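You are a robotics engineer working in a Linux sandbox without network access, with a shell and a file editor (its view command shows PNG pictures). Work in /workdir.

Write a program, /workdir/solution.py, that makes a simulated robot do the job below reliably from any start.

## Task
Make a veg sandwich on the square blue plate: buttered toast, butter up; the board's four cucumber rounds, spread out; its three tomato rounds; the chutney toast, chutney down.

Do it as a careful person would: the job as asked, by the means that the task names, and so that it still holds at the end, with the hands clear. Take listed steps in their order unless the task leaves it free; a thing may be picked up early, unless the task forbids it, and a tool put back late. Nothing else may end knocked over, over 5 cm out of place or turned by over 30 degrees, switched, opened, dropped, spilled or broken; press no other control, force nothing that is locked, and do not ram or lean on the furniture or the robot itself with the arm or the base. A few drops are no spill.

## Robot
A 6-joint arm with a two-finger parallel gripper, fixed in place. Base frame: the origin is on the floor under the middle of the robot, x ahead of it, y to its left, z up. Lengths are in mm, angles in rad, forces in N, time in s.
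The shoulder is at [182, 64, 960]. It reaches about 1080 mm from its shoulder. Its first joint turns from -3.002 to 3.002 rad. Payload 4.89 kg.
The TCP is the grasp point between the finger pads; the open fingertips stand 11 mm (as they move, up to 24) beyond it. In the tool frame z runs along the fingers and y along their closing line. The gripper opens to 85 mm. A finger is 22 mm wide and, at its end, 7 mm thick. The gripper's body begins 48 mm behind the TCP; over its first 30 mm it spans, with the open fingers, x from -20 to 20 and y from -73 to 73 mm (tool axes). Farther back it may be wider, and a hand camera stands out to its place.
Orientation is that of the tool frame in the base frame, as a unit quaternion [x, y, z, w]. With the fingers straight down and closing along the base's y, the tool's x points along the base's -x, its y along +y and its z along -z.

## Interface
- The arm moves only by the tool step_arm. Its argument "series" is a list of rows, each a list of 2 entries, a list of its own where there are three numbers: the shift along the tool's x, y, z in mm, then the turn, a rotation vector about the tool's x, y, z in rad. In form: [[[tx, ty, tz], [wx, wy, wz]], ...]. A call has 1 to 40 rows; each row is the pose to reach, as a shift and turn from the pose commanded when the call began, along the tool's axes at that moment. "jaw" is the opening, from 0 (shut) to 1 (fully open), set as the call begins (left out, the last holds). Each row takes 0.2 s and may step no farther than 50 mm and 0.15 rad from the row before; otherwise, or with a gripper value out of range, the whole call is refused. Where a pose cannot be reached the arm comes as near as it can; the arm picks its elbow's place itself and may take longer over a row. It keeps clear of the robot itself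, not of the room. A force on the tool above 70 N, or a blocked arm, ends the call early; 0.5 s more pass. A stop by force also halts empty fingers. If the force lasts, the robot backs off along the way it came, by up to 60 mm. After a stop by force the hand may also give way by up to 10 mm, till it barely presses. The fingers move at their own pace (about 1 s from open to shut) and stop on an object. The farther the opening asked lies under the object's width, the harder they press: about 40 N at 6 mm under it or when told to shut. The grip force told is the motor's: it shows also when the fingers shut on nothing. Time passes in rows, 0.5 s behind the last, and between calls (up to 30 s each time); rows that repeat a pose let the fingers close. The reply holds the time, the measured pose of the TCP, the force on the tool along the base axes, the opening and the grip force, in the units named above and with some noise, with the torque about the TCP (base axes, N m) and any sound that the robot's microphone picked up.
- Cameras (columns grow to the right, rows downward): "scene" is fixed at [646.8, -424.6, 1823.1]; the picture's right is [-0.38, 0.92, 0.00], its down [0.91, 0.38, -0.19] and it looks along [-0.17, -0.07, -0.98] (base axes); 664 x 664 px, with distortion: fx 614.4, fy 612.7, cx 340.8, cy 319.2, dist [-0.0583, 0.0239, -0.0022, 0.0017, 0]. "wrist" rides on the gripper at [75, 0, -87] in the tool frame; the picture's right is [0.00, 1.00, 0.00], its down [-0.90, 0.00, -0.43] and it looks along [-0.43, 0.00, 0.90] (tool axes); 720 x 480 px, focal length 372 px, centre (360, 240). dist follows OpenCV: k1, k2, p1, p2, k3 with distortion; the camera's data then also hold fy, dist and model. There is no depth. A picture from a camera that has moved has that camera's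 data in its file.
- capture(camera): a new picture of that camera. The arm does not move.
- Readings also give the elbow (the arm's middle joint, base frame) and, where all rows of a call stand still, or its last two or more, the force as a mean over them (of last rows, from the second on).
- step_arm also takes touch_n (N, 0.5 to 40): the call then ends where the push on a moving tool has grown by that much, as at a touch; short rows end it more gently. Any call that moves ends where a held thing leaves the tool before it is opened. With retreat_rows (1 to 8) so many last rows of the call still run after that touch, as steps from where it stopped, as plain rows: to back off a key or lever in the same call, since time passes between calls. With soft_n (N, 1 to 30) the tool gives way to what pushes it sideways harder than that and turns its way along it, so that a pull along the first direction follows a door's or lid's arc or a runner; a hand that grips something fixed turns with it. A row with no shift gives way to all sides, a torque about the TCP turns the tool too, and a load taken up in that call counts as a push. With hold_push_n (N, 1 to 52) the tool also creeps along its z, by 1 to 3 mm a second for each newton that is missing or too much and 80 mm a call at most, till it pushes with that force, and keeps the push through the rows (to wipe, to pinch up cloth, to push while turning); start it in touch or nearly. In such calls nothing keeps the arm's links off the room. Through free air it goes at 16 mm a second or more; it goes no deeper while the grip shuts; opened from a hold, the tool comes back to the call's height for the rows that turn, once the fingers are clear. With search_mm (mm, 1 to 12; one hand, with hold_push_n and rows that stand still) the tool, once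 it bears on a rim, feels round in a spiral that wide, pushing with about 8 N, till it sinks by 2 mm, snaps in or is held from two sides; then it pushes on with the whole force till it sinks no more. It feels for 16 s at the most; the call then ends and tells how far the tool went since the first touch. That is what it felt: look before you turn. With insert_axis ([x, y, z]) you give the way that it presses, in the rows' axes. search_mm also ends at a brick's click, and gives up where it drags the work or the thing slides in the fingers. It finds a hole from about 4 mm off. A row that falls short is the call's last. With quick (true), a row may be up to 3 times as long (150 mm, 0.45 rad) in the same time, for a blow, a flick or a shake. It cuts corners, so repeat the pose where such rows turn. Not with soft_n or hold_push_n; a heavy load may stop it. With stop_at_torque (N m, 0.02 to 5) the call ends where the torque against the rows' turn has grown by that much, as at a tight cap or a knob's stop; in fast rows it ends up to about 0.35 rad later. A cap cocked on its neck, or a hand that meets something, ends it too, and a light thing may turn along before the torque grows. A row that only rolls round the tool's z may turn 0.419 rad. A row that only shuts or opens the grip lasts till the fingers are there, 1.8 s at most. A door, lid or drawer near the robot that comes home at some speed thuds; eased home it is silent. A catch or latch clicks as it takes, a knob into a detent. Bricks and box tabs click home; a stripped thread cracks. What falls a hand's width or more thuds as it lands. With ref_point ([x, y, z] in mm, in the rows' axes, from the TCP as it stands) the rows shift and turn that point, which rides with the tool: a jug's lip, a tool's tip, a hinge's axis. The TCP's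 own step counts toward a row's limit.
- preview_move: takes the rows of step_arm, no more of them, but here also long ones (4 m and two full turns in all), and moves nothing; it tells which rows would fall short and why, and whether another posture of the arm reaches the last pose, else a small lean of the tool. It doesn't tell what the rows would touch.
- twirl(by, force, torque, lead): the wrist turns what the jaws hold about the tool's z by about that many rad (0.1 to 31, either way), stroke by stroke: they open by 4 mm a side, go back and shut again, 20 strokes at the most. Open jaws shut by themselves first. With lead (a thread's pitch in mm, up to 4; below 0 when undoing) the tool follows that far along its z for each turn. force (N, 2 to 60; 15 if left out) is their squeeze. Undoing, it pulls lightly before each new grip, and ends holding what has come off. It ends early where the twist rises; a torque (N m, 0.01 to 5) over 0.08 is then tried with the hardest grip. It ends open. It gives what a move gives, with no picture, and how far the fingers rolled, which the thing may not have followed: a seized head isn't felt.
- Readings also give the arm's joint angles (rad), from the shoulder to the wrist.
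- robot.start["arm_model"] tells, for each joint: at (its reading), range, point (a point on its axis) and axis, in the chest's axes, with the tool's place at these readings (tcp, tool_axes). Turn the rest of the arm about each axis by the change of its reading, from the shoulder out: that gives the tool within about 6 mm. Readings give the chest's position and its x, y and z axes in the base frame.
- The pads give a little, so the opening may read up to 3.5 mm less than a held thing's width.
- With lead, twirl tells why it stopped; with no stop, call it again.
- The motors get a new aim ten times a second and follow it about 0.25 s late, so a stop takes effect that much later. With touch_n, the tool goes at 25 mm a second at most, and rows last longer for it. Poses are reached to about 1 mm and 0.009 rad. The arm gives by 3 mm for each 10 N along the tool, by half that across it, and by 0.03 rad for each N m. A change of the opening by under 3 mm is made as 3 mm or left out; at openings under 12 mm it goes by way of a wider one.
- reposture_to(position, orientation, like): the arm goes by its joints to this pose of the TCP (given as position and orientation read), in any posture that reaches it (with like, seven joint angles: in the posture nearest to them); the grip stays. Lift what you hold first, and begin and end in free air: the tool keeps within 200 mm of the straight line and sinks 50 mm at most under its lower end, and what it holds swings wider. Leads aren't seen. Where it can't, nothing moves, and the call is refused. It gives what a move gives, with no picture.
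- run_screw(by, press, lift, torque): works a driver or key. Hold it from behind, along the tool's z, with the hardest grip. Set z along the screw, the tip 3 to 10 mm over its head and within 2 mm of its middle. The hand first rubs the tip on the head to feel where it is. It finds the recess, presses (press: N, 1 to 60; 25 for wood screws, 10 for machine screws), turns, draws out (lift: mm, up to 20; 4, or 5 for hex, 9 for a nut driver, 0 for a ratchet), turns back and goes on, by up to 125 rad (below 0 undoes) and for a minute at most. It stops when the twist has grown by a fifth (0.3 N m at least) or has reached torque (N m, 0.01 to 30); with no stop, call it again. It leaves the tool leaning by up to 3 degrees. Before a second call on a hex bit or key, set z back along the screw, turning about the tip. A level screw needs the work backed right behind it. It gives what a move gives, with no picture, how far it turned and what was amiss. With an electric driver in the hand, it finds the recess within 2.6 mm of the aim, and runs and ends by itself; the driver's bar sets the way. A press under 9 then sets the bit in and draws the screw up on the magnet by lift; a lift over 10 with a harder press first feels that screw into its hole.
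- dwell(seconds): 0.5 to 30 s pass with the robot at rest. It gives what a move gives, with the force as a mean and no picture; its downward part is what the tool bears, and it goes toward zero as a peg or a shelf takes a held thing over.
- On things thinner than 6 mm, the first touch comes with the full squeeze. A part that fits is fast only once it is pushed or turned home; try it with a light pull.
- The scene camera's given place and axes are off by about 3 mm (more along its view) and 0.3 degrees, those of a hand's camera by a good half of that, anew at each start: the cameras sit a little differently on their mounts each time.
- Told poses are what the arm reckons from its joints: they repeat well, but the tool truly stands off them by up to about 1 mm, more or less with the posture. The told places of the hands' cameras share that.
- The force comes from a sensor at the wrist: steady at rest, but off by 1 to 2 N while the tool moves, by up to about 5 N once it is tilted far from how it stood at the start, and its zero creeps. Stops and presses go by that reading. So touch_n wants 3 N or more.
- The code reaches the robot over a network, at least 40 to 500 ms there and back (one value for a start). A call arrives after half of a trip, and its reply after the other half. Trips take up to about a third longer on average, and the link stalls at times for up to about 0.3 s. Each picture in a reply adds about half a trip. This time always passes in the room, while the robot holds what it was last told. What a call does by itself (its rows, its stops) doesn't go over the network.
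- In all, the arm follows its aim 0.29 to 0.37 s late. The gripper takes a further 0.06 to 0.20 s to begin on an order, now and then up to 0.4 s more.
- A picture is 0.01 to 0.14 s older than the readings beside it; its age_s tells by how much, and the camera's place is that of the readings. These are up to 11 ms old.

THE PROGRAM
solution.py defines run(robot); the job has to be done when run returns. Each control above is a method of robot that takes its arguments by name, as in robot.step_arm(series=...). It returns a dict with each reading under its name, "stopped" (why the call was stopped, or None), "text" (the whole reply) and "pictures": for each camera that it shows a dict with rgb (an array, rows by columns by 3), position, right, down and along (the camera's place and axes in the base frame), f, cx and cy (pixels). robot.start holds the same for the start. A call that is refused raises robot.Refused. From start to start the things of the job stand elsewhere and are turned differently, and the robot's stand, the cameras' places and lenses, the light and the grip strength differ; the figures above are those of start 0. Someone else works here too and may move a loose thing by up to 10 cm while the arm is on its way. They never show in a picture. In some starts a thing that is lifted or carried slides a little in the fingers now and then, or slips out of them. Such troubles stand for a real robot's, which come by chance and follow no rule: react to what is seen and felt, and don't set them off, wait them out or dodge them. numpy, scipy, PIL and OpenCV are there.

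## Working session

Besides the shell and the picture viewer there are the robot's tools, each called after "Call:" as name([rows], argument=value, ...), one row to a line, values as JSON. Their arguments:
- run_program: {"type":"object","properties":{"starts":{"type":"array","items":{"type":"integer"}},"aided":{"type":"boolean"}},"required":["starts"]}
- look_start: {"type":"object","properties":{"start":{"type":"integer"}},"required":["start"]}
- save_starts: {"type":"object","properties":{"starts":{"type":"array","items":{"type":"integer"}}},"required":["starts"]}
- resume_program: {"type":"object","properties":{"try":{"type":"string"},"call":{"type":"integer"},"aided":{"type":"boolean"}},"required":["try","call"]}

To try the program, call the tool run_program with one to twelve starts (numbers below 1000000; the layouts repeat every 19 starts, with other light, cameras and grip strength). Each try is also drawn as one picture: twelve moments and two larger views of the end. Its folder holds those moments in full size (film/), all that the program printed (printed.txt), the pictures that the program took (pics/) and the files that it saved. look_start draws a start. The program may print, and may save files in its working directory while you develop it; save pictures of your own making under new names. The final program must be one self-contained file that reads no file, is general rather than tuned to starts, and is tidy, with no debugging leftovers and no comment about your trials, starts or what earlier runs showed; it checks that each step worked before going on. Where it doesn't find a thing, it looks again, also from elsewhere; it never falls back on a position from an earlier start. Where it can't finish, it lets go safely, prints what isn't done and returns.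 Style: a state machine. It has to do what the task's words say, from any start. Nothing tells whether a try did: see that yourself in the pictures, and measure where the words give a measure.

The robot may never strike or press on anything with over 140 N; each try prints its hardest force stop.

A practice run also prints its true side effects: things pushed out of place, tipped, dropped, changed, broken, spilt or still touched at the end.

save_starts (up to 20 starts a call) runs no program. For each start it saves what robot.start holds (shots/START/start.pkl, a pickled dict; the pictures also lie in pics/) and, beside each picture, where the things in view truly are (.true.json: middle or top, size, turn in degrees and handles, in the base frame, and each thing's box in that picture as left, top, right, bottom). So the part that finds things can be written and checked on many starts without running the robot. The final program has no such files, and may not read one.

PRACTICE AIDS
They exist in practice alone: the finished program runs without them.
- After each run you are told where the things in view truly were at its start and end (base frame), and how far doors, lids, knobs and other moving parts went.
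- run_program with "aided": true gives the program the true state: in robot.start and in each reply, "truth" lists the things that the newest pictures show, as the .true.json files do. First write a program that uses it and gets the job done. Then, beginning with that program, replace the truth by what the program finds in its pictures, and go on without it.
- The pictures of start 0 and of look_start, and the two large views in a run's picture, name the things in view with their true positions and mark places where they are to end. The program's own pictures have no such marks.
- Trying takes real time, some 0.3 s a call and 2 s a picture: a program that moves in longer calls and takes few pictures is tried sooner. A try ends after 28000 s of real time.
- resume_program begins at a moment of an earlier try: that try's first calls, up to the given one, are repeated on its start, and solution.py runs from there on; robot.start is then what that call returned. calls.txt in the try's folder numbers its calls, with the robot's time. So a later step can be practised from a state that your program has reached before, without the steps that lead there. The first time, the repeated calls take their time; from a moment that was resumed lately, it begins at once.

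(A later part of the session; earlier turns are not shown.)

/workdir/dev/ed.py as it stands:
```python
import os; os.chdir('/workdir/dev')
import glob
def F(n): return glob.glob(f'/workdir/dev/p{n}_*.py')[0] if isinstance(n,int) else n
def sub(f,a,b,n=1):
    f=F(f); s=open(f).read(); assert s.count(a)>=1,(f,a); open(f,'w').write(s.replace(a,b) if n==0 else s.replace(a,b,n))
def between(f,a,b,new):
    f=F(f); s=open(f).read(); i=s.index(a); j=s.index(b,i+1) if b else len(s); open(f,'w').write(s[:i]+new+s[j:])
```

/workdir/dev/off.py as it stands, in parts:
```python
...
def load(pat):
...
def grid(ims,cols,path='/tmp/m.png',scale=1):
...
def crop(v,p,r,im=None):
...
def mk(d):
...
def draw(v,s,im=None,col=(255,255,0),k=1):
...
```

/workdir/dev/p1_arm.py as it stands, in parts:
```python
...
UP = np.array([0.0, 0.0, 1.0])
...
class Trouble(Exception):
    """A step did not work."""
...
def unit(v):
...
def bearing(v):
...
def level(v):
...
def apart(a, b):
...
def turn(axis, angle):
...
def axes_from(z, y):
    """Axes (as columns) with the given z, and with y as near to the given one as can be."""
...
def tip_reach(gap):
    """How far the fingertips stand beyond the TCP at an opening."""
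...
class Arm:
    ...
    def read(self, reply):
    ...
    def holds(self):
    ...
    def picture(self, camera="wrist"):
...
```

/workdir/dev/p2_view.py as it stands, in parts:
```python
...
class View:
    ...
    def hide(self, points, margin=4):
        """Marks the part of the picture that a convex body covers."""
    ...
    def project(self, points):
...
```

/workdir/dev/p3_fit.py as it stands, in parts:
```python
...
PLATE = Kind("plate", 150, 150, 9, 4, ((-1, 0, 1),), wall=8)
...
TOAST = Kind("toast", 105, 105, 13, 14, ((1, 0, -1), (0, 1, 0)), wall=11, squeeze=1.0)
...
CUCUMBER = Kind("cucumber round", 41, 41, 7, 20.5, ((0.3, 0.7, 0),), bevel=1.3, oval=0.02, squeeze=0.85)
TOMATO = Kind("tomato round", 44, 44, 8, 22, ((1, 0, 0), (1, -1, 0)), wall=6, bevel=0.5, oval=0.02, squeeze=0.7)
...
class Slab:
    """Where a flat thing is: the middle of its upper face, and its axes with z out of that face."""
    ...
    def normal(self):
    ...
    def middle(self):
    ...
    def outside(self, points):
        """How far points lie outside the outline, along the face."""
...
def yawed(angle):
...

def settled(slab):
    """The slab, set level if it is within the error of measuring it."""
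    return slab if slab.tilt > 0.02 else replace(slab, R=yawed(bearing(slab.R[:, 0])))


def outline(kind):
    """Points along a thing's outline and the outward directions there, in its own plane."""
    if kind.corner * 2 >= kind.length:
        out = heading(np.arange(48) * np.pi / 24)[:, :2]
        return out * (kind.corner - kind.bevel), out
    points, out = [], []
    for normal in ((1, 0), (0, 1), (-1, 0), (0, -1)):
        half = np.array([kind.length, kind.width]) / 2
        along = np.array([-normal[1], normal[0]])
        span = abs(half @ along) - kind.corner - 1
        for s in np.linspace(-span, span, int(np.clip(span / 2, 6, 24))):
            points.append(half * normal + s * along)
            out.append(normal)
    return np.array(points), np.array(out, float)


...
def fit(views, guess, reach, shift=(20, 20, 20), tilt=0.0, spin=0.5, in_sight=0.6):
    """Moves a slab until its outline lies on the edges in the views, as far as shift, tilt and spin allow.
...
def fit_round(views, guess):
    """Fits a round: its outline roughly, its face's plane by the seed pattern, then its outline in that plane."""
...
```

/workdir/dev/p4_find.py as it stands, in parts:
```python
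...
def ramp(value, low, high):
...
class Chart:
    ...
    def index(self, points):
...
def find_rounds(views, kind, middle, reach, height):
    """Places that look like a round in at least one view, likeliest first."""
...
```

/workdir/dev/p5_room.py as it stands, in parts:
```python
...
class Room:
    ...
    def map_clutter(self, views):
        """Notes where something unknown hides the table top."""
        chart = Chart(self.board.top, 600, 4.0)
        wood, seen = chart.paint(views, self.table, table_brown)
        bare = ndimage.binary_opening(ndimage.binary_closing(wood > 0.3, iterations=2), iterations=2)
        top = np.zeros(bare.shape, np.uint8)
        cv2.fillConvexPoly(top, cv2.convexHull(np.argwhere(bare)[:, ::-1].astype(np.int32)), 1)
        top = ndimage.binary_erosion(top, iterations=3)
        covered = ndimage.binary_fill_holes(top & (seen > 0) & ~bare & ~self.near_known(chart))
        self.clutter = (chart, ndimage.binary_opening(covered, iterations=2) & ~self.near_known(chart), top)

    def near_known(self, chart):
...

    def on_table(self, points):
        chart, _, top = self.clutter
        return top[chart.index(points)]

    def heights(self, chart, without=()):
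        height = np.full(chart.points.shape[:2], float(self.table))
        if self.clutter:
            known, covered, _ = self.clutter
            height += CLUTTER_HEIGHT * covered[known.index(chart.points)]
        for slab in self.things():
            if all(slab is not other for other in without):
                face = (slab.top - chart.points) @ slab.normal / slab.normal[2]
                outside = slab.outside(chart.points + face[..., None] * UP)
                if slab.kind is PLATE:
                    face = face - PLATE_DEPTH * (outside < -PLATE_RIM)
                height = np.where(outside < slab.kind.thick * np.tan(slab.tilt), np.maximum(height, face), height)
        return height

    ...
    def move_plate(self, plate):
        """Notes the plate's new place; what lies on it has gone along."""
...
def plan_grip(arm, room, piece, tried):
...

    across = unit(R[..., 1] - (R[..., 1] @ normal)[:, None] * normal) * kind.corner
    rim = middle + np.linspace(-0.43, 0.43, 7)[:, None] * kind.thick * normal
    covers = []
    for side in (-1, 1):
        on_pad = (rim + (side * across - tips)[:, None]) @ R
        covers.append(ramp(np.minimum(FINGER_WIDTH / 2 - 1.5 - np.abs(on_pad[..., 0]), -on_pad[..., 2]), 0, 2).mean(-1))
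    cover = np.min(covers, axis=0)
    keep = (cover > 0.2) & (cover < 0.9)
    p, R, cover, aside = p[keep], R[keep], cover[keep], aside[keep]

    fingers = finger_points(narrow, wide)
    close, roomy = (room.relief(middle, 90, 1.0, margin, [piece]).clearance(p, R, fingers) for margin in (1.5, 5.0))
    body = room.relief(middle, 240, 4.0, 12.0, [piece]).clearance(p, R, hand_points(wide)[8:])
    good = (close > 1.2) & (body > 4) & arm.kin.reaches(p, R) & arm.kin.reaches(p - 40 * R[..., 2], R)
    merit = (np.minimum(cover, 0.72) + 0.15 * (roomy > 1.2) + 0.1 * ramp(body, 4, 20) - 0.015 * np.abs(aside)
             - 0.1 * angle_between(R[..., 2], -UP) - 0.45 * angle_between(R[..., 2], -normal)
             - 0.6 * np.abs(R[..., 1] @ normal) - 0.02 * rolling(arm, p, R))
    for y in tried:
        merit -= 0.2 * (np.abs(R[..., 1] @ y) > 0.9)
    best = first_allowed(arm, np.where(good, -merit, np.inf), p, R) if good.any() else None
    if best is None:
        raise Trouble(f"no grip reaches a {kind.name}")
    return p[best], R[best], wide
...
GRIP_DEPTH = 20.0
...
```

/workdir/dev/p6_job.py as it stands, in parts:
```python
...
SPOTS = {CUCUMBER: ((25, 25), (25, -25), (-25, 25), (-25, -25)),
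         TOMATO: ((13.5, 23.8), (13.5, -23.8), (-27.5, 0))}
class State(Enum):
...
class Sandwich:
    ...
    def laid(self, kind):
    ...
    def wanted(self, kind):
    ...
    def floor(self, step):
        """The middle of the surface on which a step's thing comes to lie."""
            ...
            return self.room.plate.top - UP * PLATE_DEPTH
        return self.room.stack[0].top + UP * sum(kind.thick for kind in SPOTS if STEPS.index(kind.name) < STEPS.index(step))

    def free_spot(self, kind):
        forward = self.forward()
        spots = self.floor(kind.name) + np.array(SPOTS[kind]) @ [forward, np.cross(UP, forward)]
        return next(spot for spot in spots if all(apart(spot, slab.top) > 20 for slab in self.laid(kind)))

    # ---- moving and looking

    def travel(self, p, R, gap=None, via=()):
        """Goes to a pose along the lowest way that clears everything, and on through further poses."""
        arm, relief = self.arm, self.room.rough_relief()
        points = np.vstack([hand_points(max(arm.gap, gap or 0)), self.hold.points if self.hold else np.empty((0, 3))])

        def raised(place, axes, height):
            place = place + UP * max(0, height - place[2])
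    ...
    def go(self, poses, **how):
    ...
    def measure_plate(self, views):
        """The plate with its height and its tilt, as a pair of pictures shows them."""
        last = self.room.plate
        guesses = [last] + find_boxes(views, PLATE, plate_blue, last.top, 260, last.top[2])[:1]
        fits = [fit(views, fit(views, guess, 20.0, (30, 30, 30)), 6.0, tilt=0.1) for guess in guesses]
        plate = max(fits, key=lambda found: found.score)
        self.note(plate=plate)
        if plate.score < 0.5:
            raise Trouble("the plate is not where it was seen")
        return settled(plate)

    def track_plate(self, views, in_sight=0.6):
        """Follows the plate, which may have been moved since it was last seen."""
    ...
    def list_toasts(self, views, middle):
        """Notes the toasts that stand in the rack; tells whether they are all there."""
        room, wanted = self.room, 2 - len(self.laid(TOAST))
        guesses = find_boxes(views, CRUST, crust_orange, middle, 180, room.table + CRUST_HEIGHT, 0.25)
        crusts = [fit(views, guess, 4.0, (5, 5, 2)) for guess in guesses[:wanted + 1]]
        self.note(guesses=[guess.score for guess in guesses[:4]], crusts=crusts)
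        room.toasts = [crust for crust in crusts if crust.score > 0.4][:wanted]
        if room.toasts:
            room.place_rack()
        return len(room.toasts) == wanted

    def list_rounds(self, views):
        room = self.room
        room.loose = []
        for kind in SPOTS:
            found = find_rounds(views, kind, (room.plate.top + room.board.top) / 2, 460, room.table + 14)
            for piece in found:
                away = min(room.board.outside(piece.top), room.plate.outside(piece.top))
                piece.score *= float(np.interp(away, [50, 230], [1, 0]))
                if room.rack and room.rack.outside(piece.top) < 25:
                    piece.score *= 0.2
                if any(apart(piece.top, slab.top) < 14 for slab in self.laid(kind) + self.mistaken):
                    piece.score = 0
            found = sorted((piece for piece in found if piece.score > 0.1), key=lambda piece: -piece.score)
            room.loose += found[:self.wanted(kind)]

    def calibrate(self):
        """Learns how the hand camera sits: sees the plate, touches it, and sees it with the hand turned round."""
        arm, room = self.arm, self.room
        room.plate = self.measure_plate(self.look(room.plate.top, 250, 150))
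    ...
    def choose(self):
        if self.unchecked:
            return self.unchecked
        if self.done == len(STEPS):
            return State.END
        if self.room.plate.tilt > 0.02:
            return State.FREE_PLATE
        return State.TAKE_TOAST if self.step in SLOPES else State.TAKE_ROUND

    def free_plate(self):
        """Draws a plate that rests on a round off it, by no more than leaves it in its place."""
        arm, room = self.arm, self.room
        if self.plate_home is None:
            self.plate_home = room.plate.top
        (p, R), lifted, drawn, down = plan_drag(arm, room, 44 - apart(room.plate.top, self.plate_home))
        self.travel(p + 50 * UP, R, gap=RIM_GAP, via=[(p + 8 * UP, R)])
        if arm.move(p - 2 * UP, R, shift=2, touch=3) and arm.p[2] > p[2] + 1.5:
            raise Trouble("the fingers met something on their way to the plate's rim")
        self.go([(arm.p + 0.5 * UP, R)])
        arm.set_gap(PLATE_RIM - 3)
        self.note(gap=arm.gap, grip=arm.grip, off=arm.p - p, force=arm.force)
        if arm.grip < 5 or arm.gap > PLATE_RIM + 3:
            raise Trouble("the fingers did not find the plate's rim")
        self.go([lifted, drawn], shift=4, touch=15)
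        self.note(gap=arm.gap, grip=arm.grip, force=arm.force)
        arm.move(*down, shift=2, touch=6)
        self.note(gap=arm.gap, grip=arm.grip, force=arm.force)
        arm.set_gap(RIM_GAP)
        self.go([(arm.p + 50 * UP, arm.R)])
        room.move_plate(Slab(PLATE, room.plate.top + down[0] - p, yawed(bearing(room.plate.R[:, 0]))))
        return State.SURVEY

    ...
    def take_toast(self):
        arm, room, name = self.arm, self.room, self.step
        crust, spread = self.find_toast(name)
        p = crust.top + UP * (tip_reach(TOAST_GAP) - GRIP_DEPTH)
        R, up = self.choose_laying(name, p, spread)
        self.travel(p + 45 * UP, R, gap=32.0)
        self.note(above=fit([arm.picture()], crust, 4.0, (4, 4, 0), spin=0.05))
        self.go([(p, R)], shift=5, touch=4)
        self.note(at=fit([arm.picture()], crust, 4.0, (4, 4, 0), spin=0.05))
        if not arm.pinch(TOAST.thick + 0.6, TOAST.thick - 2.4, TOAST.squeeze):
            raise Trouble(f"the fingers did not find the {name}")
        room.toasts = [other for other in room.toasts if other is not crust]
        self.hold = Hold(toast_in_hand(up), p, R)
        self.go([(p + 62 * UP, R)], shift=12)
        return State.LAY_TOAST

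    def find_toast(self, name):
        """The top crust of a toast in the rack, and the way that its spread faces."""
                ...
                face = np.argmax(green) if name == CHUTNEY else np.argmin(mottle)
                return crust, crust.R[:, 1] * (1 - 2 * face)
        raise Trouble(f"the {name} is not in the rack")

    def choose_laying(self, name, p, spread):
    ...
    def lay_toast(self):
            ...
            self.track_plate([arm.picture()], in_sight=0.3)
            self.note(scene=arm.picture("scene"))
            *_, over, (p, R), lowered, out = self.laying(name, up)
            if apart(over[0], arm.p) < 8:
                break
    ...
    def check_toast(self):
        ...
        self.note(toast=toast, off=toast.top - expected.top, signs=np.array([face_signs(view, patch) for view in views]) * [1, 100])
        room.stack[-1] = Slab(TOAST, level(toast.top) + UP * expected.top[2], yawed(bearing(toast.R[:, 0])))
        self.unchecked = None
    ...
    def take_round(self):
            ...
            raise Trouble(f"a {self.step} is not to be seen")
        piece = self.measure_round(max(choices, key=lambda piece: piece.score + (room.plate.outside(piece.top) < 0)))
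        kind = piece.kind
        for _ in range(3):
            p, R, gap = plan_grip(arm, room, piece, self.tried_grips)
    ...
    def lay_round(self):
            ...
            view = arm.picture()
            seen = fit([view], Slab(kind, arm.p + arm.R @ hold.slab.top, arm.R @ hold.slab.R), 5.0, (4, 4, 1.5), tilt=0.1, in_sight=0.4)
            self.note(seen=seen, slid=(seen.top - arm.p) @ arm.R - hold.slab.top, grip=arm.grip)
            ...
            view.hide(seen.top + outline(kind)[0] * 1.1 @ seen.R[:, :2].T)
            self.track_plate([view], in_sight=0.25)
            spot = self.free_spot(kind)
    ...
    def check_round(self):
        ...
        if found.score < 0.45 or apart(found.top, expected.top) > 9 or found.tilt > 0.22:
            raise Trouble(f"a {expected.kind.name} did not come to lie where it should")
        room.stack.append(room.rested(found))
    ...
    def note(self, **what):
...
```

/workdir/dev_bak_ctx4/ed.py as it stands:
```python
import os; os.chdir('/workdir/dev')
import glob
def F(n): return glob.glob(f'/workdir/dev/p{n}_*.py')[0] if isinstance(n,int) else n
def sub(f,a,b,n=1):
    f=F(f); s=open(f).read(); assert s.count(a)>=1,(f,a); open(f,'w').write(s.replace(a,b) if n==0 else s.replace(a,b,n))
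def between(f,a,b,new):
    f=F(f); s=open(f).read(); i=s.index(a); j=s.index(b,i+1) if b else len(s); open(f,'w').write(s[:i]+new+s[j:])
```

```bash
cd /workdir && python3 - <<'E'
import re,glob,numpy as np
# tilted vs flat: in-hand error, pinch length
for f in sorted(glob.glob('runs/027_*/log.txt')):
    L=open(f).read().split('take_round')[1:]; o=[]
    for b in L:
        m=re.search(r'rested=(\w)\w+\[.*?\] t(\d+)',b); p=re.search(r'pinch (\w+) .*?/([\d.]+)\n',b); 
        s=re.search(r'seen=\S+ \S+ \S+ t\d+ y\S+ s([\d.]+) slid=\[(\S+),.*?<err \[(\S+), (\S+), (\S+)\]',b); r=re.search(r'seen=\S+ \S+ \S+ t\d+ y\S+ s([\d.]+) moved',b); fo=re.search(r'found=.*? t(\d+) y\S+ s([\d.]+) off=\[(\S+), (\S+),',b)
        if m and p and s and fo: o.append(f"{m[1]}{m[2]} pre{r[1][1:]} F{p[2]} in{s[1][1:]} e{np.hypot(float(s[3]),float(s[4])):.0f} off{np.hypot(float(fo[3]),float(fo[4])):.0f}")
    print(f[14:16],' | '.join(o))
E
grep -h "guesses=" runs/027_*/log.txt | sed -E 's/top c\[[^]]*\] t0 y-?[0-9]* //g; s/ *guesses=//; s/crusts=//' | tr '\n' '|' | cut -c1-1800
```

```text
40 c1 pre.93 F1.1 in.69 e0 off2 | c0 pre.99 F1.2 in.97 e0 off2 | c1 pre.91 F1.2 in.86 e1 off1 | c14 pre.84 F1.4 in.82 e2 off2 | t0 pre.88 F0.8 in.84 e2 off1 | t31 pre.86 F0.8 in.39 e6 off7 | t0 pre.94 F0.9 in.82 e1 off2
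42 c0 pre.95 F1.4 in.89 e0 off1 | c0 pre.99 F1.1 in.92 e1 off2 | c0 pre.00 F1.0 in.90 e0 off1 | c0 pre.86 F1.0 in.87 e1 off0 | t0 pre.88 F1.1 in.99 e1 off1 | t0 pre.89 F0.7 in.92 e2 off0 | t32 pre.89 F0.6 in.30 e12 off10
45 c1 pre.85 F0.9 in.72 e0 off1 | c0 pre.90 F1.3 in.94 e1 off2 | c1 pre.87 F1.3 in.89 e1 off1 | c0 pre.94 F1.2 in.92 e1 off2 | t0 pre.96 F0.9 in.96 e1 off1 | t15 pre.89 F0.7 in.97 e2 off0 | t0 pre.92 F0.6 in.77 e1 off1
47 c1 pre.95 F0.9 in.85 e0 off0 | c1 pre.92 F1.4 in.86 e1 off1 | c0 pre.98 F1.4 in.90 e0 off1 | c4 pre.00 F1.0 in.83 e1 off0 | t0 pre.95 F0.6 in.93 e1 off1 | t0 pre.96 F0.7 in.83 e1 off1 | t27 pre.87 F1.1 in.52 e11 off3
48 c0 pre.88 F0.9 in.74 e1 off0 | c0 pre.96 F1.0 in.95 e0 off1 | c5 pre.97 F0.9 in.93 e0 off0 | c5 pre.72 F0.9 in.45 e1 off0 | t0 pre.86 F1.0 in.82 e2 off0 | t0 pre.96 F0.8 in.74 e1 off1 | t0 pre.94 F0.8 in.70 e1 off1
49 c24 pre.97 F1.4 in.88 e1 off2 | c0 pre.97 F1.3 in.92 e0 off1 | c0 pre.99 F0.9 in.91 e1 off1 | c1 pre.89 F0.9 in.89 e1 off1 | t0 pre.94 F1.0 in.85 e1 off1 | t0 pre.90 F1.1 in.87 e1 off1 | t13 pre.99 F0.8 in.67 e1 off0
52 c21 pre.98 F1.2 in.92 e1 off1 | c28 pre.90 F1.2 in.96 e1 off1 | c0 pre.99 F0.9 in.90 e1 off0 | c2 pre.98 F0.9 in.80 e0 off1 | t0 pre.87 F0.7 in.84 e1 off0 | t0 pre.90 F1.6 in.81 e0 off1 | t0 pre.87 F0.9 in.72 e0 off0
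53 c0 pre.88 F1.2 in.93 e1 off2 | c15 pre.99 F1.2 in.09 e1 off0 | c13 pre.99 F1.3 in.86 e2 off2 | c1 pre.79 F1.1 in.88 e1 off1 | t0 pre.88 F0.8 in.88 e0 off2 | t0 pre.83 F0.8 in.72 e1 off1 | t0 pre.87 F0.8 in.62 e1 off0
54 c0 pre.86 F1.0 in.75 e1 off2 | c1 pre.99 F1.3 in.96 e1 off1 | c36 pre.94 F1.5 in.69 e1 off2 | c0 pre.94 F1.2 in.82 e0 off1 | t24 pre.93 F0.8 in.96 e1 off0 | t0 pre.91 F0.7 in.93 e1 off1 | t0 pre.93 F1.2 in.79 e1 off1
55 c0 pre.83 F1.2 in.95 e1 off0 | c0 pre.87 F1.4 in.90 e1 off0 | c0 pre.94 F1.6 in.83 e1 off1 | c11 pre.92 F1.5 in.75 e0 off1 | t0 pre.95 F0.9 in.92 e1 off0 | t0 pre.95 F1.2 in.77 e1 off0 | t30 pre.70 F0.8 in.31 e6 off7
56 c0 pre.96 F1.4 in.94 e1 off1 | c0 pre.81 F1.3 in.83 e1 off0 | c0 pre.94 F1.0 in.93 e1 off1 | c0 pre.99 F1.0 in.85 e1 off1 | t0 pre.93 F0.7 in.99 e1 off1 | t0 pre.97 F0.9 in.84 e1 off0 | t29 pre.55 F1.1 in.33 e10 off8
69 c1 pre.99 F1.2 in.95 e0 off1 | c1 pre.97 F1.0 in.97 e0 off1 | c0 pre.72 F1.0 in.91 e1 off2 | c15 pre.98 F1.2 in.91 e1 off0 | t1 pre.94 F0.7 in.67 e0 off0 | t0 pre.93 F0.8 in.91 e1 off1 | t0 pre.93 F0.8 in.91 e2 off1
[0.52] [s0.28]|[0.73, 0.70] [s0.81, s0.68]|[0.75, 0.72] [s0.72, s0.63]|[0.79, 0.75] [s0.66, s0.67]|[0.80, 0.76] [s0.63, s0.56]|[0.74, 0.69] [s0.50, s0.46]|[0.77, 0.77] [s0.62, s0.56]|[0.80] [s0.50]|[0.50, 0.46] [s0.64, s0.71]|[0.55, 0.51] [s0.64, s0.54]|[0.73, 0.72] [s0.62, s0.58]|[0.75, 0.72] [s0.52, s0.62]|[0.77] [s0.50]|[0.69, 0.64] [s0.65, s0.68]|[0.71, 0.69] [s0.61, s0.67]|[0.76] [s0.48]|[0.74, 0.73] [s0.45, s0.65]|[0.73, 0.71] [s0.59, s0.68]|[0.75] [s0.53]|[0.77, 0.70] [s0.67, s0.63]|[0.80, 0.73] [s0.62, s0.60]|[0.78] [s0.49]|[0.76, 0.76] [s0.55, s0.51]|[0.76, 0.76] [s0.58, s0.63]|[0.82] [s0.55]|[0.75, 0.74] [s0.48, s0.69]|[0.77, 0.74] [s0.69, s0.61]|[0.73, 0.48] [s0.68, s0.61]|[0.76, 0.75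] [s0.68, s0.62]|[0.73, 0.72] [s0.63, s0.62]|[0.72, 0.68] [s0.63, s0.61]|[0.74] [s0.61]|
```

```bash
cd /workdir && cat > /tmp/v.py <<'E'
exec(open('/workdir/dev/off.py').read())
ims=[]
for s in (52,48,45):
    D=load(f'027_start{s}')
    idx=[i for i,d in enumerate(D) if d['tag']=='lay_toast']
    for j in idx:
        d=D[j]; v=mk(d)
        if d['cam']=='scene':
            im=cv2.resize(crop(v,d['p']+d['R'][:,2]*55,80),(300,300),interpolation=cv2.INTER_CUBIC)
        else:
            im=v.rgb.copy()
            near=tip_reach(12)-GRIP_DEPTH
            for u in v.project(d['p']+np.array(list(itertools.product((-52.5,52.5),(-6.5,6.5),(near,near+105))))@d['R'].T): cv2.circle(im,tuple(np.round(u).astype(int)),3,(255,0,255),-1)
            im=cv2.resize(im[:,150:570],(262,300),interpolation=cv2.INTER_AREA)
        ims.append(im)
grid(ims,4)
E
python3 /tmp/v.py
```

```text
(no output)
```

View /tmp/m.png

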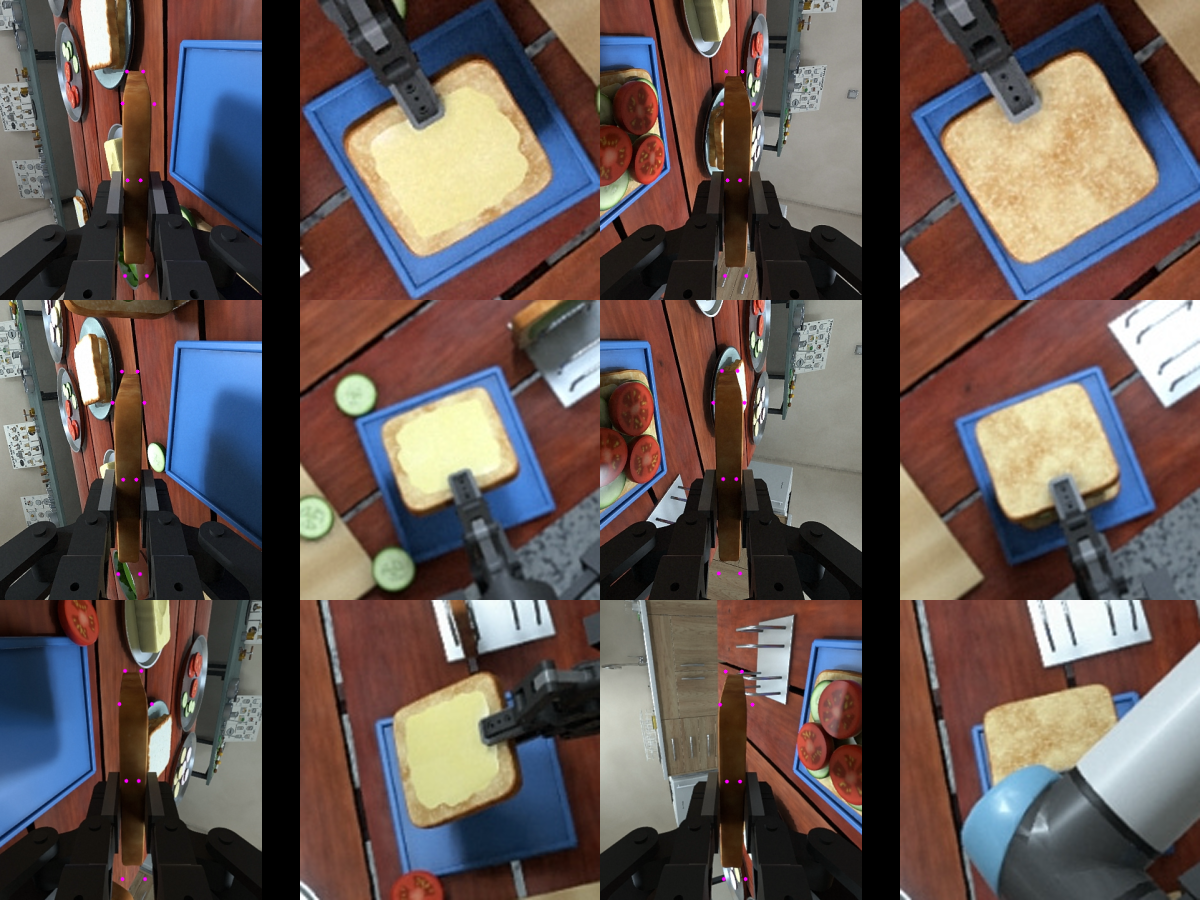

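```bash
cd /workdir && python3 - <<'E'
exec(open('/workdir/dev/ed.py').read())
sub(3,'slab if slab.tilt > 0.02 else','slab if slab.tilt > 0.035 else')
s=open(F(3)).read().rstrip('\n')+'''


def fit_held(view, held, p, R):
    """Fits a round between the pads, along which it may have slid; takes it and gives it in tool axes."""
    along = unit(np.cross(held.normal, [0, 1, 0]))
    starts = [Slab(held.kind, p + R @ (held.top + along * slid), R @ held.R) for slid in (0, -4, 4, -8, 8, -12, 12)]
    seen = max((fit([view], start, 4.0, (3, 3, 1.2), tilt=0.1, in_sight=0.4) for start in starts),
               key=lambda found: found.score)
    return Slab(held.kind, (seen.top - p) @ R, R.T @ seen.R, seen.score)
'''
open(F(3),'w').write(s)
E
cat > /tmp/e.py <<'E'
exec(open('/workdir/dev/off.py').read())
import re
for f in sorted(glob.glob('runs/027_*/log.txt')):
    D=load(f.split('/')[1]); log=open(f).read(); o=[]
    for m in re.finditer(r'rested=(\w).*?\] t(\d+) .*\n(?:.*\n){0,3}?.*normal=\[(\S+), (\S+), (\S+)\].*\n(?:.*\n){0,4}?.*held=\w+\[(\S+), (\S+), (\S+)\].*\n(?:.*\n)?#\d+ lay_round \(pic (\d+)',log):
        kind=TOMATO if m[1]=='t' else CUCUMBER; n=unit([float(m[i]) for i in (3,4,5)]); mid=np.array([float(m[i]) for i in (6,7,8)])
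        held=Slab(kind,mid+n*kind.thick/2,axes_from(n,[0,1,0])); d=D[int(m[9])]; v=mk(d)
        g=fit_held(v,held,d['p'],d['R']); c=d['p']+d['R']@g.middle
        t=min((t for t in d['truth'] if kind.name in t['name']),key=lambda t:np.linalg.norm(t['centre']-c))
        o.append(f"{m[1]}{m[2]} s{g.score:.2f} sl{(g.middle-mid)[0]:.0f} e{apart(c,np.array(t['centre'])):.0f}")
    print(f[14:16],' | '.join(o))
E
python3 /tmp/e.py
```

```text
40 c1 s0.69 sl-1 e0 | c0 s0.93 sl-1 e0 | c1 s0.83 sl-0 e1 | c14 s0.82 sl-1 e2 | t0 s0.88 sl-1 e0 | t31 s0.63 sl-12 e6 | t0 s0.82 sl-1 e1
42 c0 s0.91 sl-0 e1 | c0 s0.92 sl1 e3 | c0 s0.95 sl-1 e0 | c0 s0.86 sl-1 e1 | t0 s0.93 sl-0 e1 | t0 s0.92 sl-0 e2 | t32 s0.70 sl10 e0
45 c1 s0.73 sl-1 e0 | c0 s0.92 sl-2 e1 | c1 s0.95 sl0 e1 | c0 s0.92 sl0 e2 | t0 s0.96 sl-0 e1 | t15 s0.92 sl1 e2 | t0 s0.76 sl-1 e1
47 c1 s0.90 sl1 e2 | c1 s0.92 sl-1 e1 | c0 s0.90 sl-1 e0 | c4 s0.86 sl-1 e1 | t0 s0.93 sl-1 e1 | t0 s0.84 sl-0 e1 | t27 s0.44 sl-7 e6
48 c0 s0.77 sl-1 e1 | c0 s0.98 sl1 e0 | c5 s0.96 sl-0 e1 | c5 s0.47 sl-2 e1 | t0 s0.80 sl-0 e2 | t0 s0.83 sl2 e1 | t0 s0.66 sl-0 e1
49 c24 s0.90 sl-1 e1 | c0 s0.92 sl-0 e0 | c0 s0.91 sl-0 e1 | c1 s0.92 sl-1 e1 | t0 s0.94 sl-0 e1 | t0 s0.84 sl-0 e1 | t13 s0.76 sl0 e0
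52 c21 s0.92 sl-1 e1 | c28 s0.91 sl-5 e2 | c0 s0.88 sl-1 e2 | c2 s0.83 sl-1 e1 | t0 s0.85 sl-0 e1 | t0 s0.82 sl-0 e0 | t0 s0.68 sl-0 e0
53 c15 s0.22 sl-12 e106 | c0 s0.93 sl1 e2 | c15 s0.37 sl11 e10 | c13 s0.86 sl-1 e2 | c1 s0.93 sl-0 e1 | t0 s0.90 sl-0 e0 | t0 s0.71 sl0 e0 | t0 s0.62 sl-1 e1
54 c0 s0.72 sl-0 e1 | c1 s0.93 sl-0 e1 | c36 s0.77 sl5 e1 | c0 s0.87 sl2 e2 | t24 s0.96 sl1 e1 | t0 s0.92 sl-0 e1 | t0 s0.78 sl-1 e1
55 c0 s0.96 sl-0 e0 | c0 s0.92 sl1 e0 | c0 s0.83 sl-1 e1 | c11 s0.77 sl-0 e0 | t0 s0.94 sl-1 e1 | t0 s0.75 sl-0 e1 | t30 s0.92 sl-12 e4
56 c0 s0.92 sl-0 e1 | c0 s0.92 sl0 e1 | c0 s0.96 sl-1 e1 | c0 s0.93 sl-0 e1 | t0 s0.99 sl-1 e1 | t0 s0.81 sl-1 e1 | t29 s0.73 sl-12 e4
69 c1 s0.98 sl-0 e0 | c1 s0.95 sl-1 e1 | c0 s0.96 sl-1 e1 | c15 s0.87 sl-0 e1 | t1 s0.64 sl-0 e0 | t0 s0.92 sl1 e1 | t0 s0.90 sl-1 e1
```

```bash
cd /workdir && cat > /tmp/e2.py <<'E'
exec(open('/workdir/dev/off.py').read())
import re
CASES=[]
for f in sorted(glob.glob('runs/027_*/log.txt')):
    D=load(f.split('/')[1]); log=open(f).read(); o=[]
    for m in re.finditer(r'rested=(\w).*?\] t(\d+) .*\n(?:.*\n){0,3}?.*normal=\[(\S+), (\S+), (\S+)\].*\n(?:.*\n){0,4}?.*gap=(\S+) .*held=\w+\[(\S+), (\S+), (\S+)\].*\n(?:.*\n)?#\d+ lay_round \(pic (\d+)',log):
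        kind=TOMATO if m[1]=='t' else CUCUMBER; n=unit([float(m[i]) for i in (3,4,5)]); mid=np.array([float(m[i]) for i in (7,8,9)])
        held=Slab(kind,mid+n*kind.thick/2,axes_from(n,[0,1,0])); d=D[int(m[10])]
        t=min((t for t in d['truth'] if kind.name in t['name']),key=lambda t:np.linalg.norm(t['centre']-d['p']-d['R']@mid))
        CASES.append((f[14:16]+m[1]+m[2],d,held,t,float(m[6])))
pickle.dump([(a,d,h.kind.name,h.top,h.R,t,g) for a,d,h,t,g in CASES],open('/workdir/dev/held.pkl','wb'))
ims=[]
for name,d,held,t,gap in CASES:
    if name in('40t31','47t27','55t30','56t29','42t32','53c15','48c5','52c28','54c36'):
        v=mk(d); g=fit_held(v,held,d['p'],d['R']); W=Slab(g.kind,d['p']+d['R']@g.top,d['R']@g.R)
        print(name,'model',held.middle.round(1),held.normal.round(2),'fit',g.middle.round(1),g.normal.round(2),'true',((t['centre']-d['p'])@d['R']).round(1),'tilt',t['tilt'],round(np.degrees(W.tilt)),round(g.score,2))
        im=cv2.resize(v.rgb,None,fx=1.5,fy=1.5,interpolation=cv2.INTER_CUBIC); im=draw(v,W,im,k=1.5); im=cv2.dilate(im*((im==(255,255,0)).all(-1)|(im==(0,255,255)).all(-1))[...,None].astype(np.uint8),np.ones((2,2)))|im
        u=(v.project(W.top)*1.5).astype(int); ims.append(im[u[1]-115:u[1]+115,u[0]-140:u[0]+140])
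grid(ims,4)
E
python3 /tmp/e2.py
```

```text
40t31 model [ 0.2  0.3 18.5] [-0.27 -0.07 -0.96] fit [-11.6  -0.3  21.8] [-0.26 -0.05 -0.96] true [-5.9 -0.6 19. ] tilt 5 3 0.63
42t32 model [-3.9  0.  19.8] [ 0.11  0.   -0.99] fit [ 6.4  0.4 20.9] [ 0.11  0.01 -0.99] true [ 6.4  0.7 18.7] tilt 5 6 0.7
47t27 model [ 2.   0.  19.3] [-0.22  0.   -0.98] fit [-4.9  0.  21. ] [-0.21 -0.   -0.98] true [-10.5   0.7  21.2] tilt 4 0 0.44
48c5 model [-0.2  0.1 19.4] [ 0.09 -0.02 -1.  ] fit [-0.5  0.5 19.4] [ 0.07 -0.03 -1.  ] true [-0.3  0.  19.5] tilt 6 4 0.96
48c5 model [-0.5  0.  20. ] [ 0.09  0.   -1.  ] fit [-2.2 -0.1 20.1] [ 0.11 -0.   -0.99] true [-1.  -0.6 21.4] tilt 0 6 0.47
52c28 model [ 3.7 -0.1 19.3] [-0.54  0.03 -0.84] fit [-1.8 -0.2 21.9] [-0.5   0.01 -0.87] true [ 0.3 -1.1 21.7] tilt 3 2 0.91
53c15 model [-0.4  0.  20.8] [ 0.03  0.   -1.  ] fit [-12.3   0.   20.5] [ 0.03  0.   -1.  ] true [-117.6    3.4   74.6] tilt 15 2 0.22
53c15 model [ 2.   0.  19.8] [ 0.03  0.   -1.  ] fit [13.1  0.5 20. ] [ 0.04 -0.   -1.  ] true [ 3.1 -0.  23.2] tilt 25 3 0.37
54c36 model [-3.5  0.1 18.6] [ 0.45 -0.04 -0.89] fit [ 1.8 -0.  21.3] [ 0.45 -0.04 -0.89] true [ 3.3 -0.3 20. ] tilt 9 3 0.77
55t30 model [-1.7  0.  20.3] [-0.07 -0.   -1.  ] fit [-13.8  -0.9  21.2] [-0.11 -0.01 -0.99] true [-9.5 -0.5 20.3] tilt 2 6 0.92
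56t29 model [ 2.8  0.1 17.1] [-0.46 -0.01 -0.89] fit [-9.2  0.2 22.9] [-0.41 -0.02 -0.91] true [-6.2 -0.2 20.1] tilt 7 3 0.73
```

View /tmp/m.png

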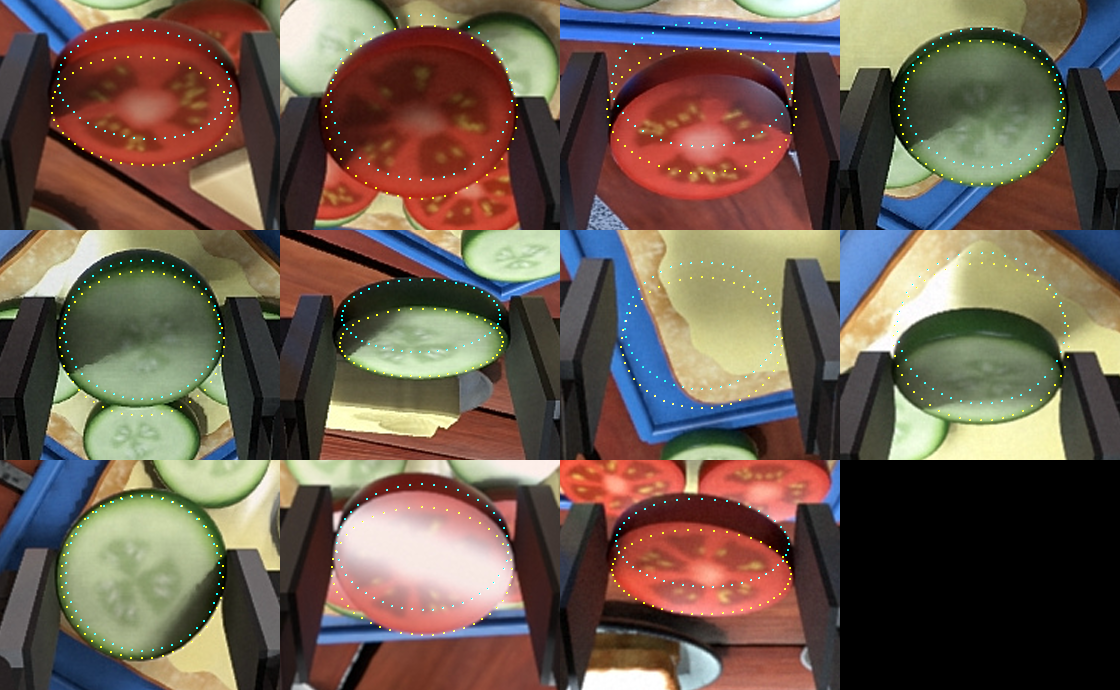

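```bash
cd /workdir && cat > /tmp/e3.py <<'E'
exec(open('/workdir/dev/off.py').read())
C=pickle.load(open('dev/held.pkl','rb'))
def variant(view,held,p,R,gap,zs,sz,tilt,pitches):
    k=held.kind; w=k.width+(gap+0.4-k.width)*sz
    kind=replace(k,length=w,width=w,corner=w/2)
    def attempt(middle,pitch):
        axes=R@turn([0,1,0],pitch)@held.R
        return fit([view],Slab(kind,p+R@middle+axes[:,2]*k.thick/2,axes),4.0,(3,3,zs),tilt=tilt,in_sight=0.4)
    seen=attempt(held.middle,0)
    if seen.score<0.6:
        seen=max([seen]+[attempt(np.array([x,0,tip_reach(gap)-1.6]),pi) for x in np.arange(-10.5,11,3.5) for pi in pitches],key=lambda f:f.score)
    return seen
for zs,sz,tilt,pitches in((1.2,1,0.1,(0,-.2,.2,-.4,.4)),(0.4,1,0.1,(0,-.2,.2,-.4,.4)),(0.4,0.5,0.1,(0,-.2,.2,-.4,.4)),(0.4,0,0.1,(0,-.2,.2,-.4,.4))):
    E=[];o=[];t0=time.time()
    for name,d,kn,top,Rr,t,gap in C:
        kind=TOMATO if 'tom' in kn else CUCUMBER
        g=variant(mk(d),Slab(kind,top,Rr),d['p'],d['R'],gap,zs,sz,tilt,pitches)
        e=apart(g.middle,np.array(t['centre']))
        if e<50: E.append(e)
        if e>2.5 or g.score<0.6 or name in('40t31','47t27','55t30','56t29','42t32','53c15'): o.append(f"{name} s{g.score:.2f} e{e:.1f} t{np.degrees(g.tilt):.0f}/{t['tilt']}")
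    print(zs,sz,round(np.mean(E),2),round(time.time()-t0),' | '.join(o))
E
python3 /tmp/e3.py
```

```text
1.2 1 0.9 4 40t31 s0.85 e0.8 t13/5 | 42t32 s0.70 e0.4 t6/5 | 47t27 s0.85 e2.0 t1/4 | 53c15 s0.27 e107.3 t25/15 | 53c15 s0.46 e0.1 t22/25 | 55t30 s0.86 e0.9 t6/2 | 56t29 s0.77 e1.9 t3/7
0.4 1 0.97 3 40t31 s0.85 e0.8 t13/5 | 42t32 s0.70 e0.4 t6/5 | 47t27 s0.80 e2.1 t1/4 | 53c15 s0.27 e107.3 t25/15 | 53c15 s0.45 e3.5 t20/25 | 55t30 s0.86 e0.8 t6/2 | 56t29 s0.78 e3.1 t2/7
0.4 0.5 0.95 3 40t31 s0.87 e0.8 t13/5 | 42t32 s0.69 e0.4 t6/5 | 47t27 s0.83 e3.5 t22/4 | 53c15 s0.30 e107.4 t25/15 | 53c15 s0.43 e3.5 t20/25 | 55t30 s0.84 e1.7 t2/2 | 56t29 s0.79 e2.1 t3/7
0.4 0 0.91 2 40t31 s0.84 e0.8 t13/5 | 42t32 s0.68 e1.1 t18/5 | 47t27 s0.82 e1.8 t9/4 | 53c15 s0.29 e107.5 t25/15 | 53c15 s0.44 e3.3 t10/25 | 55t30 s0.86 e1.7 t2/2 | 56t29 s0.77 e2.1 t3/7
```

```bash
cd /workdir && python3 - <<'E'
exec(open('/workdir/dev/ed.py').read())
between(3,'def fit_held(',None,'''def fit_held(view, held, p, R, gap):
    """Fits a round between the pads, where it may have slid or swivelled; takes it and gives it in tool axes."""
    kind = replace(held.kind, length=gap + 0.4, width=gap + 0.4, corner=gap / 2 + 0.2)

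    def attempt(middle, swivel):
        axes = R @ turn([0, 1, 0], swivel) @ held.R
        start = Slab(kind, p + R @ middle + axes[:, 2] * kind.thick / 2, axes)
        return fit([view], start, 4.0, (3, 3, 1.2), tilt=0.1, in_sight=0.4)

    fits = [attempt(held.middle, 0.0)]
    if fits[0].score < 0.6:
        fits += [attempt([slid, 0, tip_reach(gap) - 1.6], swivel)
                 for slid in np.linspace(-10.5, 10.5, 7) for swivel in np.linspace(-0.4, 0.4, 5)]
    seen = max(fits, key=lambda found: found.score)
    return Slab(held.kind, (seen.top - p) @ R, R.T @ seen.R, seen.score)
''')
between(6,'''            seen = fit([view], Slab(kind, arm.p''','''            self.track_plate([view], in_sight=0.25)''','''            seen = fit_held(view, hold.slab, arm.p, arm.R, arm.gap)
            self.note(seen=Slab(kind, arm.p + arm.R @ seen.top, arm.R @ seen.R, seen.score), slid=seen.top - hold.slab.top, grip=arm.grip)
            if seen.score < 0.6 and not arm.holds():
                raise Trouble(f"a {kind.name} slipped out of the fingers")
            if seen.score > 0.35:
                hold.slab = replace(seen, top=seen.top * [1, 0, 1])
            view.hide(arm.p + (seen.top + outline(kind)[0] * 1.1 @ seen.R[:, :2].T) @ arm.R.T)
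''')
between(6,'''    def free_spot(self''','''    # ---- moving''','''    def free_spot(self, kind):
        """The next spot for a round, moved aside where the rounds laid so far crowd it."""
        forward, taken = self.forward(), [slab.top for slab in self.laid(kind)]
        spots = self.floor(kind.name) + np.array(SPOTS[kind]) @ [forward, np.cross(UP, forward)]
        spot = max(spots, key=lambda spot: min([36.0] + [apart(spot, place) for place in taken]))
        for place in taken * 3:
            spot = spot + unit(level(spot - place)) * np.clip(kind.width + 2.5 - apart(spot, place), 0, 2.5)
        return spot

''')
sub(6,'''            found = sorted((piece for piece in found if piece.score > 0.1), key=lambda piece: -piece.score)
            room.loose += found[:self.wanted(kind)]
''','''            found = sorted((piece for piece in found if piece.score > 0.1), key=lambda piece: -piece.score)
            room.loose += found[:self.wanted(kind)]
        for piece in room.loose:
            if room.on_toast(piece):
                piece.top[2] = self.floor(piece.kind.name)[2] + piece.kind.thick + 2
''')
sub(5,'''    def on_table(self, points):
        chart, _, top = self.clutter
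        return top[chart.index(points)]

''','''    def on_toast(self, piece, margin=0.0):
        return bool(self.stack) and self.stack[0].outside(piece.top) < -margin

''')
sub(5,'''        self.clutter = (chart, ndimage.binary_opening(covered, iterations=2) & ~self.near_known(chart), top)''','''        self.clutter = chart, ndimage.binary_opening(covered, iterations=2) & ~self.near_known(chart)''')
sub(5,'known, covered, _ = self.clutter','known, covered = self.clutter')
sub(6,'''key=lambda piece: piece.score + (room.plate.outside(piece.top) < 0)))
        kind = piece.kind
''','''key=lambda piece: piece.score + room.on_toast(piece)))
        kind = piece.kind
        if len(self.troubles) > 3 and room.on_toast(piece, 10) and (kind is TOMATO or piece.tilt < 0.1):
            room.stack.append(room.loose.pop())
            return State.CHOOSE
''')
sub(6,'''        if self.room.plate.tilt > 0.02:''','''        if self.room.plate.tilt > 0.02 and not self.room.stack:''')
sub(6,'''        return settled(plate)

''','''        return levelled(plate) if plate.tilt < 0.035 or self.room.stack else plate

''')
between(3,'def settled(','def outline(','''def levelled(slab):
    return replace(slab, R=yawed(bearing(slab.R[:, 0])))


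''')
sub(6,'''room.move_plate(Slab(PLATE, room.plate.top + down[0] - p, yawed(bearing(room.plate.R[:, 0]))))''','''room.move_plate(levelled(replace(room.plate, top=room.plate.top + down[0] - p)))''')
sub(6,'''room.stack[-1] = Slab(TOAST, level(toast.top) + UP * expected.top[2], yawed(bearing(toast.R[:, 0])))''','''room.stack[-1] = levelled(replace(toast, top=level(toast.top) + UP * expected.top[2]))''')
# pads a little downhill of a steep round
sub(5,'''    keep = (cover > 0.2) & (cover < 0.9)
    p, R, cover, aside = p[keep], R[keep], cover[keep], aside[keep]
''','''    keep = (cover > 0.2) & (cover < 0.9)
    p, R, cover = p[keep], R[keep], cover[keep]
    # A steep round slides downhill as the fingers touch it, so they wait for it there.
    aside = aside[keep] + 5.0 * ramp(piece.tilt, 0.35, 0.45) * np.clip(3 * np.cross(R[..., 1], -normal)[:, 2], -1, 1)
''')
sub(5,'''- 0.015 * np.abs(aside)''','''- 0.025 * np.abs(aside)''')
sub(6,'crust.score > 0.4][:wanted]','crust.score > 0.36][:wanted]')
sub(6,'''        self.note(above=fit([arm.picture()], crust, 4.0, (4, 4, 0), spin=0.05))
        self.go([(p, R)], shift=5, touch=4)
        self.note(at=fit([arm.picture()], crust, 4.0, (4, 4, 0), spin=0.05))
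''','''        seen = fit([arm.picture()], crust, 4.0, (4, 4, 0), spin=0.05)
        self.note(above=seen)
        if seen.score < 0.25:
            raise Trouble(f"the {name} is not where it was seen")
        self.go([(p, R)], shift=5, touch=4)
''')
sub(6,'''                return crust, crust.R[:, 1] * (1 - 2 * face)
''','''                return crust, crust.R[:, 1] * (1 - 2 * face)
        room.toasts = []
''')
sub(6,'''            self.note(scene=arm.picture("scene"))
''','')
E
cat > /tmp/e4.py <<'E'
exec(open('/workdir/dev/off.py').read())
import re
for s in (42,40,47,55,56):
    D=load(f'027_start{s}'); log=open(f'runs/027_start{s}/log.txt').read()
    i=log.index('did not come to lie'); m=re.search(r'loose=\[(.*)\]\n#\d+ take_round \(pic (\d+)',log[i:]); k=int(m[2])
    xy=[np.array([float(a),float(b),0]) for a,b in re.findall(r't\[(-?\d+), (-?\d+)\]',m[1])][-1]
    for kk in (k,k+2,k+4):
        if D[kk]['tag']!='take_round' or D[kk+1]['tag']!='take_round': break
        pair=[mk(d) for d in D[kk:kk+2]]; guess=Slab(TOMATO,xy+UP*795)
        near=[o for o in find_rounds(pair,TOMATO,guess.top,60,795) if o.score>0.25]
        g=fit_round(pair,min(near or [guess],key=lambda o:apart(o.top,guess.top)))
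        t=min((t for t in D[kk]['truth'] if 'tomato' in t['name']),key=lambda t:np.linalg.norm(t['centre']-g.middle))
        print(s,[(np.round(o.top[:2]-xy[:2]).tolist(),round(o.score,2)) for o in near],round(g.score,2),(g.middle-t['centre']).round(1),round(np.degrees(g.tilt)),t['tilt'],(t['centre']-xy)[:2])
E
python3 /tmp/e4.py
```

```text
42 [([16.0, -60.0], 0.69), ([-6.0, 0.0], 0.41), ([-28.0, -44.0], 0.37)] 0.96 [-1.8 -0.4  1.7] 0 0 [2. 2.]
42 [([0.0, -4.0], 0.52), ([-24.0, -60.0], 0.51), ([22.0, -50.0], 0.49)] 0.96 [-0.7 -1.9  1.3] 0 0 [2. 2.]
42 [([8.0, 0.0], 0.46), ([-30.0, -60.0], 0.43)] 0.46 [-0.1 -1.6  0.5] 7 0 [2. 2.]
40 [([44.0, 0.0], 0.76), ([-8.0, -2.0], 0.31)] 0.41 [ 0.4 -0.2  1.4] 12 11 [-2.  1.]
47 [([60.0, -2.0], 0.85), ([8.0, 0.0], 0.68)] 0.87 [-0.7  0.7  1.8] 0 0 [3. 1.]
47 [([60.0, -4.0], 0.61), ([40.0, -40.0], 0.53), ([6.0, -2.0], 0.5)] 0.98 [-0.4  0.8  1.4] 0 0 [3. 1.]
47 [([10.0, 2.0], 0.42), ([60.0, 2.0], 0.4)] 0.74 [-0.2  1.1  1.3] 1 0 [3. 1.]
55 [([-24.0, -34.0], 0.32), ([0.0, 10.0], 0.29)] 0.8 [-1.  -0.2  1.1] 13 14 [-2.  5.]
56 [([-6.0, 12.0], 0.62), ([-60.0, -60.0], 0.26)] 0.01 [520.5 -62.   -2.5] 14 0 [-525.   74.]
56 [([-6.0, 12.0], 0.61)] 0.01 [520.  -59.8  -1.3] 11 0 [-525.   74.]
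56 [([-8.0, 10.0], 0.6)] 0.0 [519.5 -61.2  -2. ] 14 0 [-525.   74.]
```

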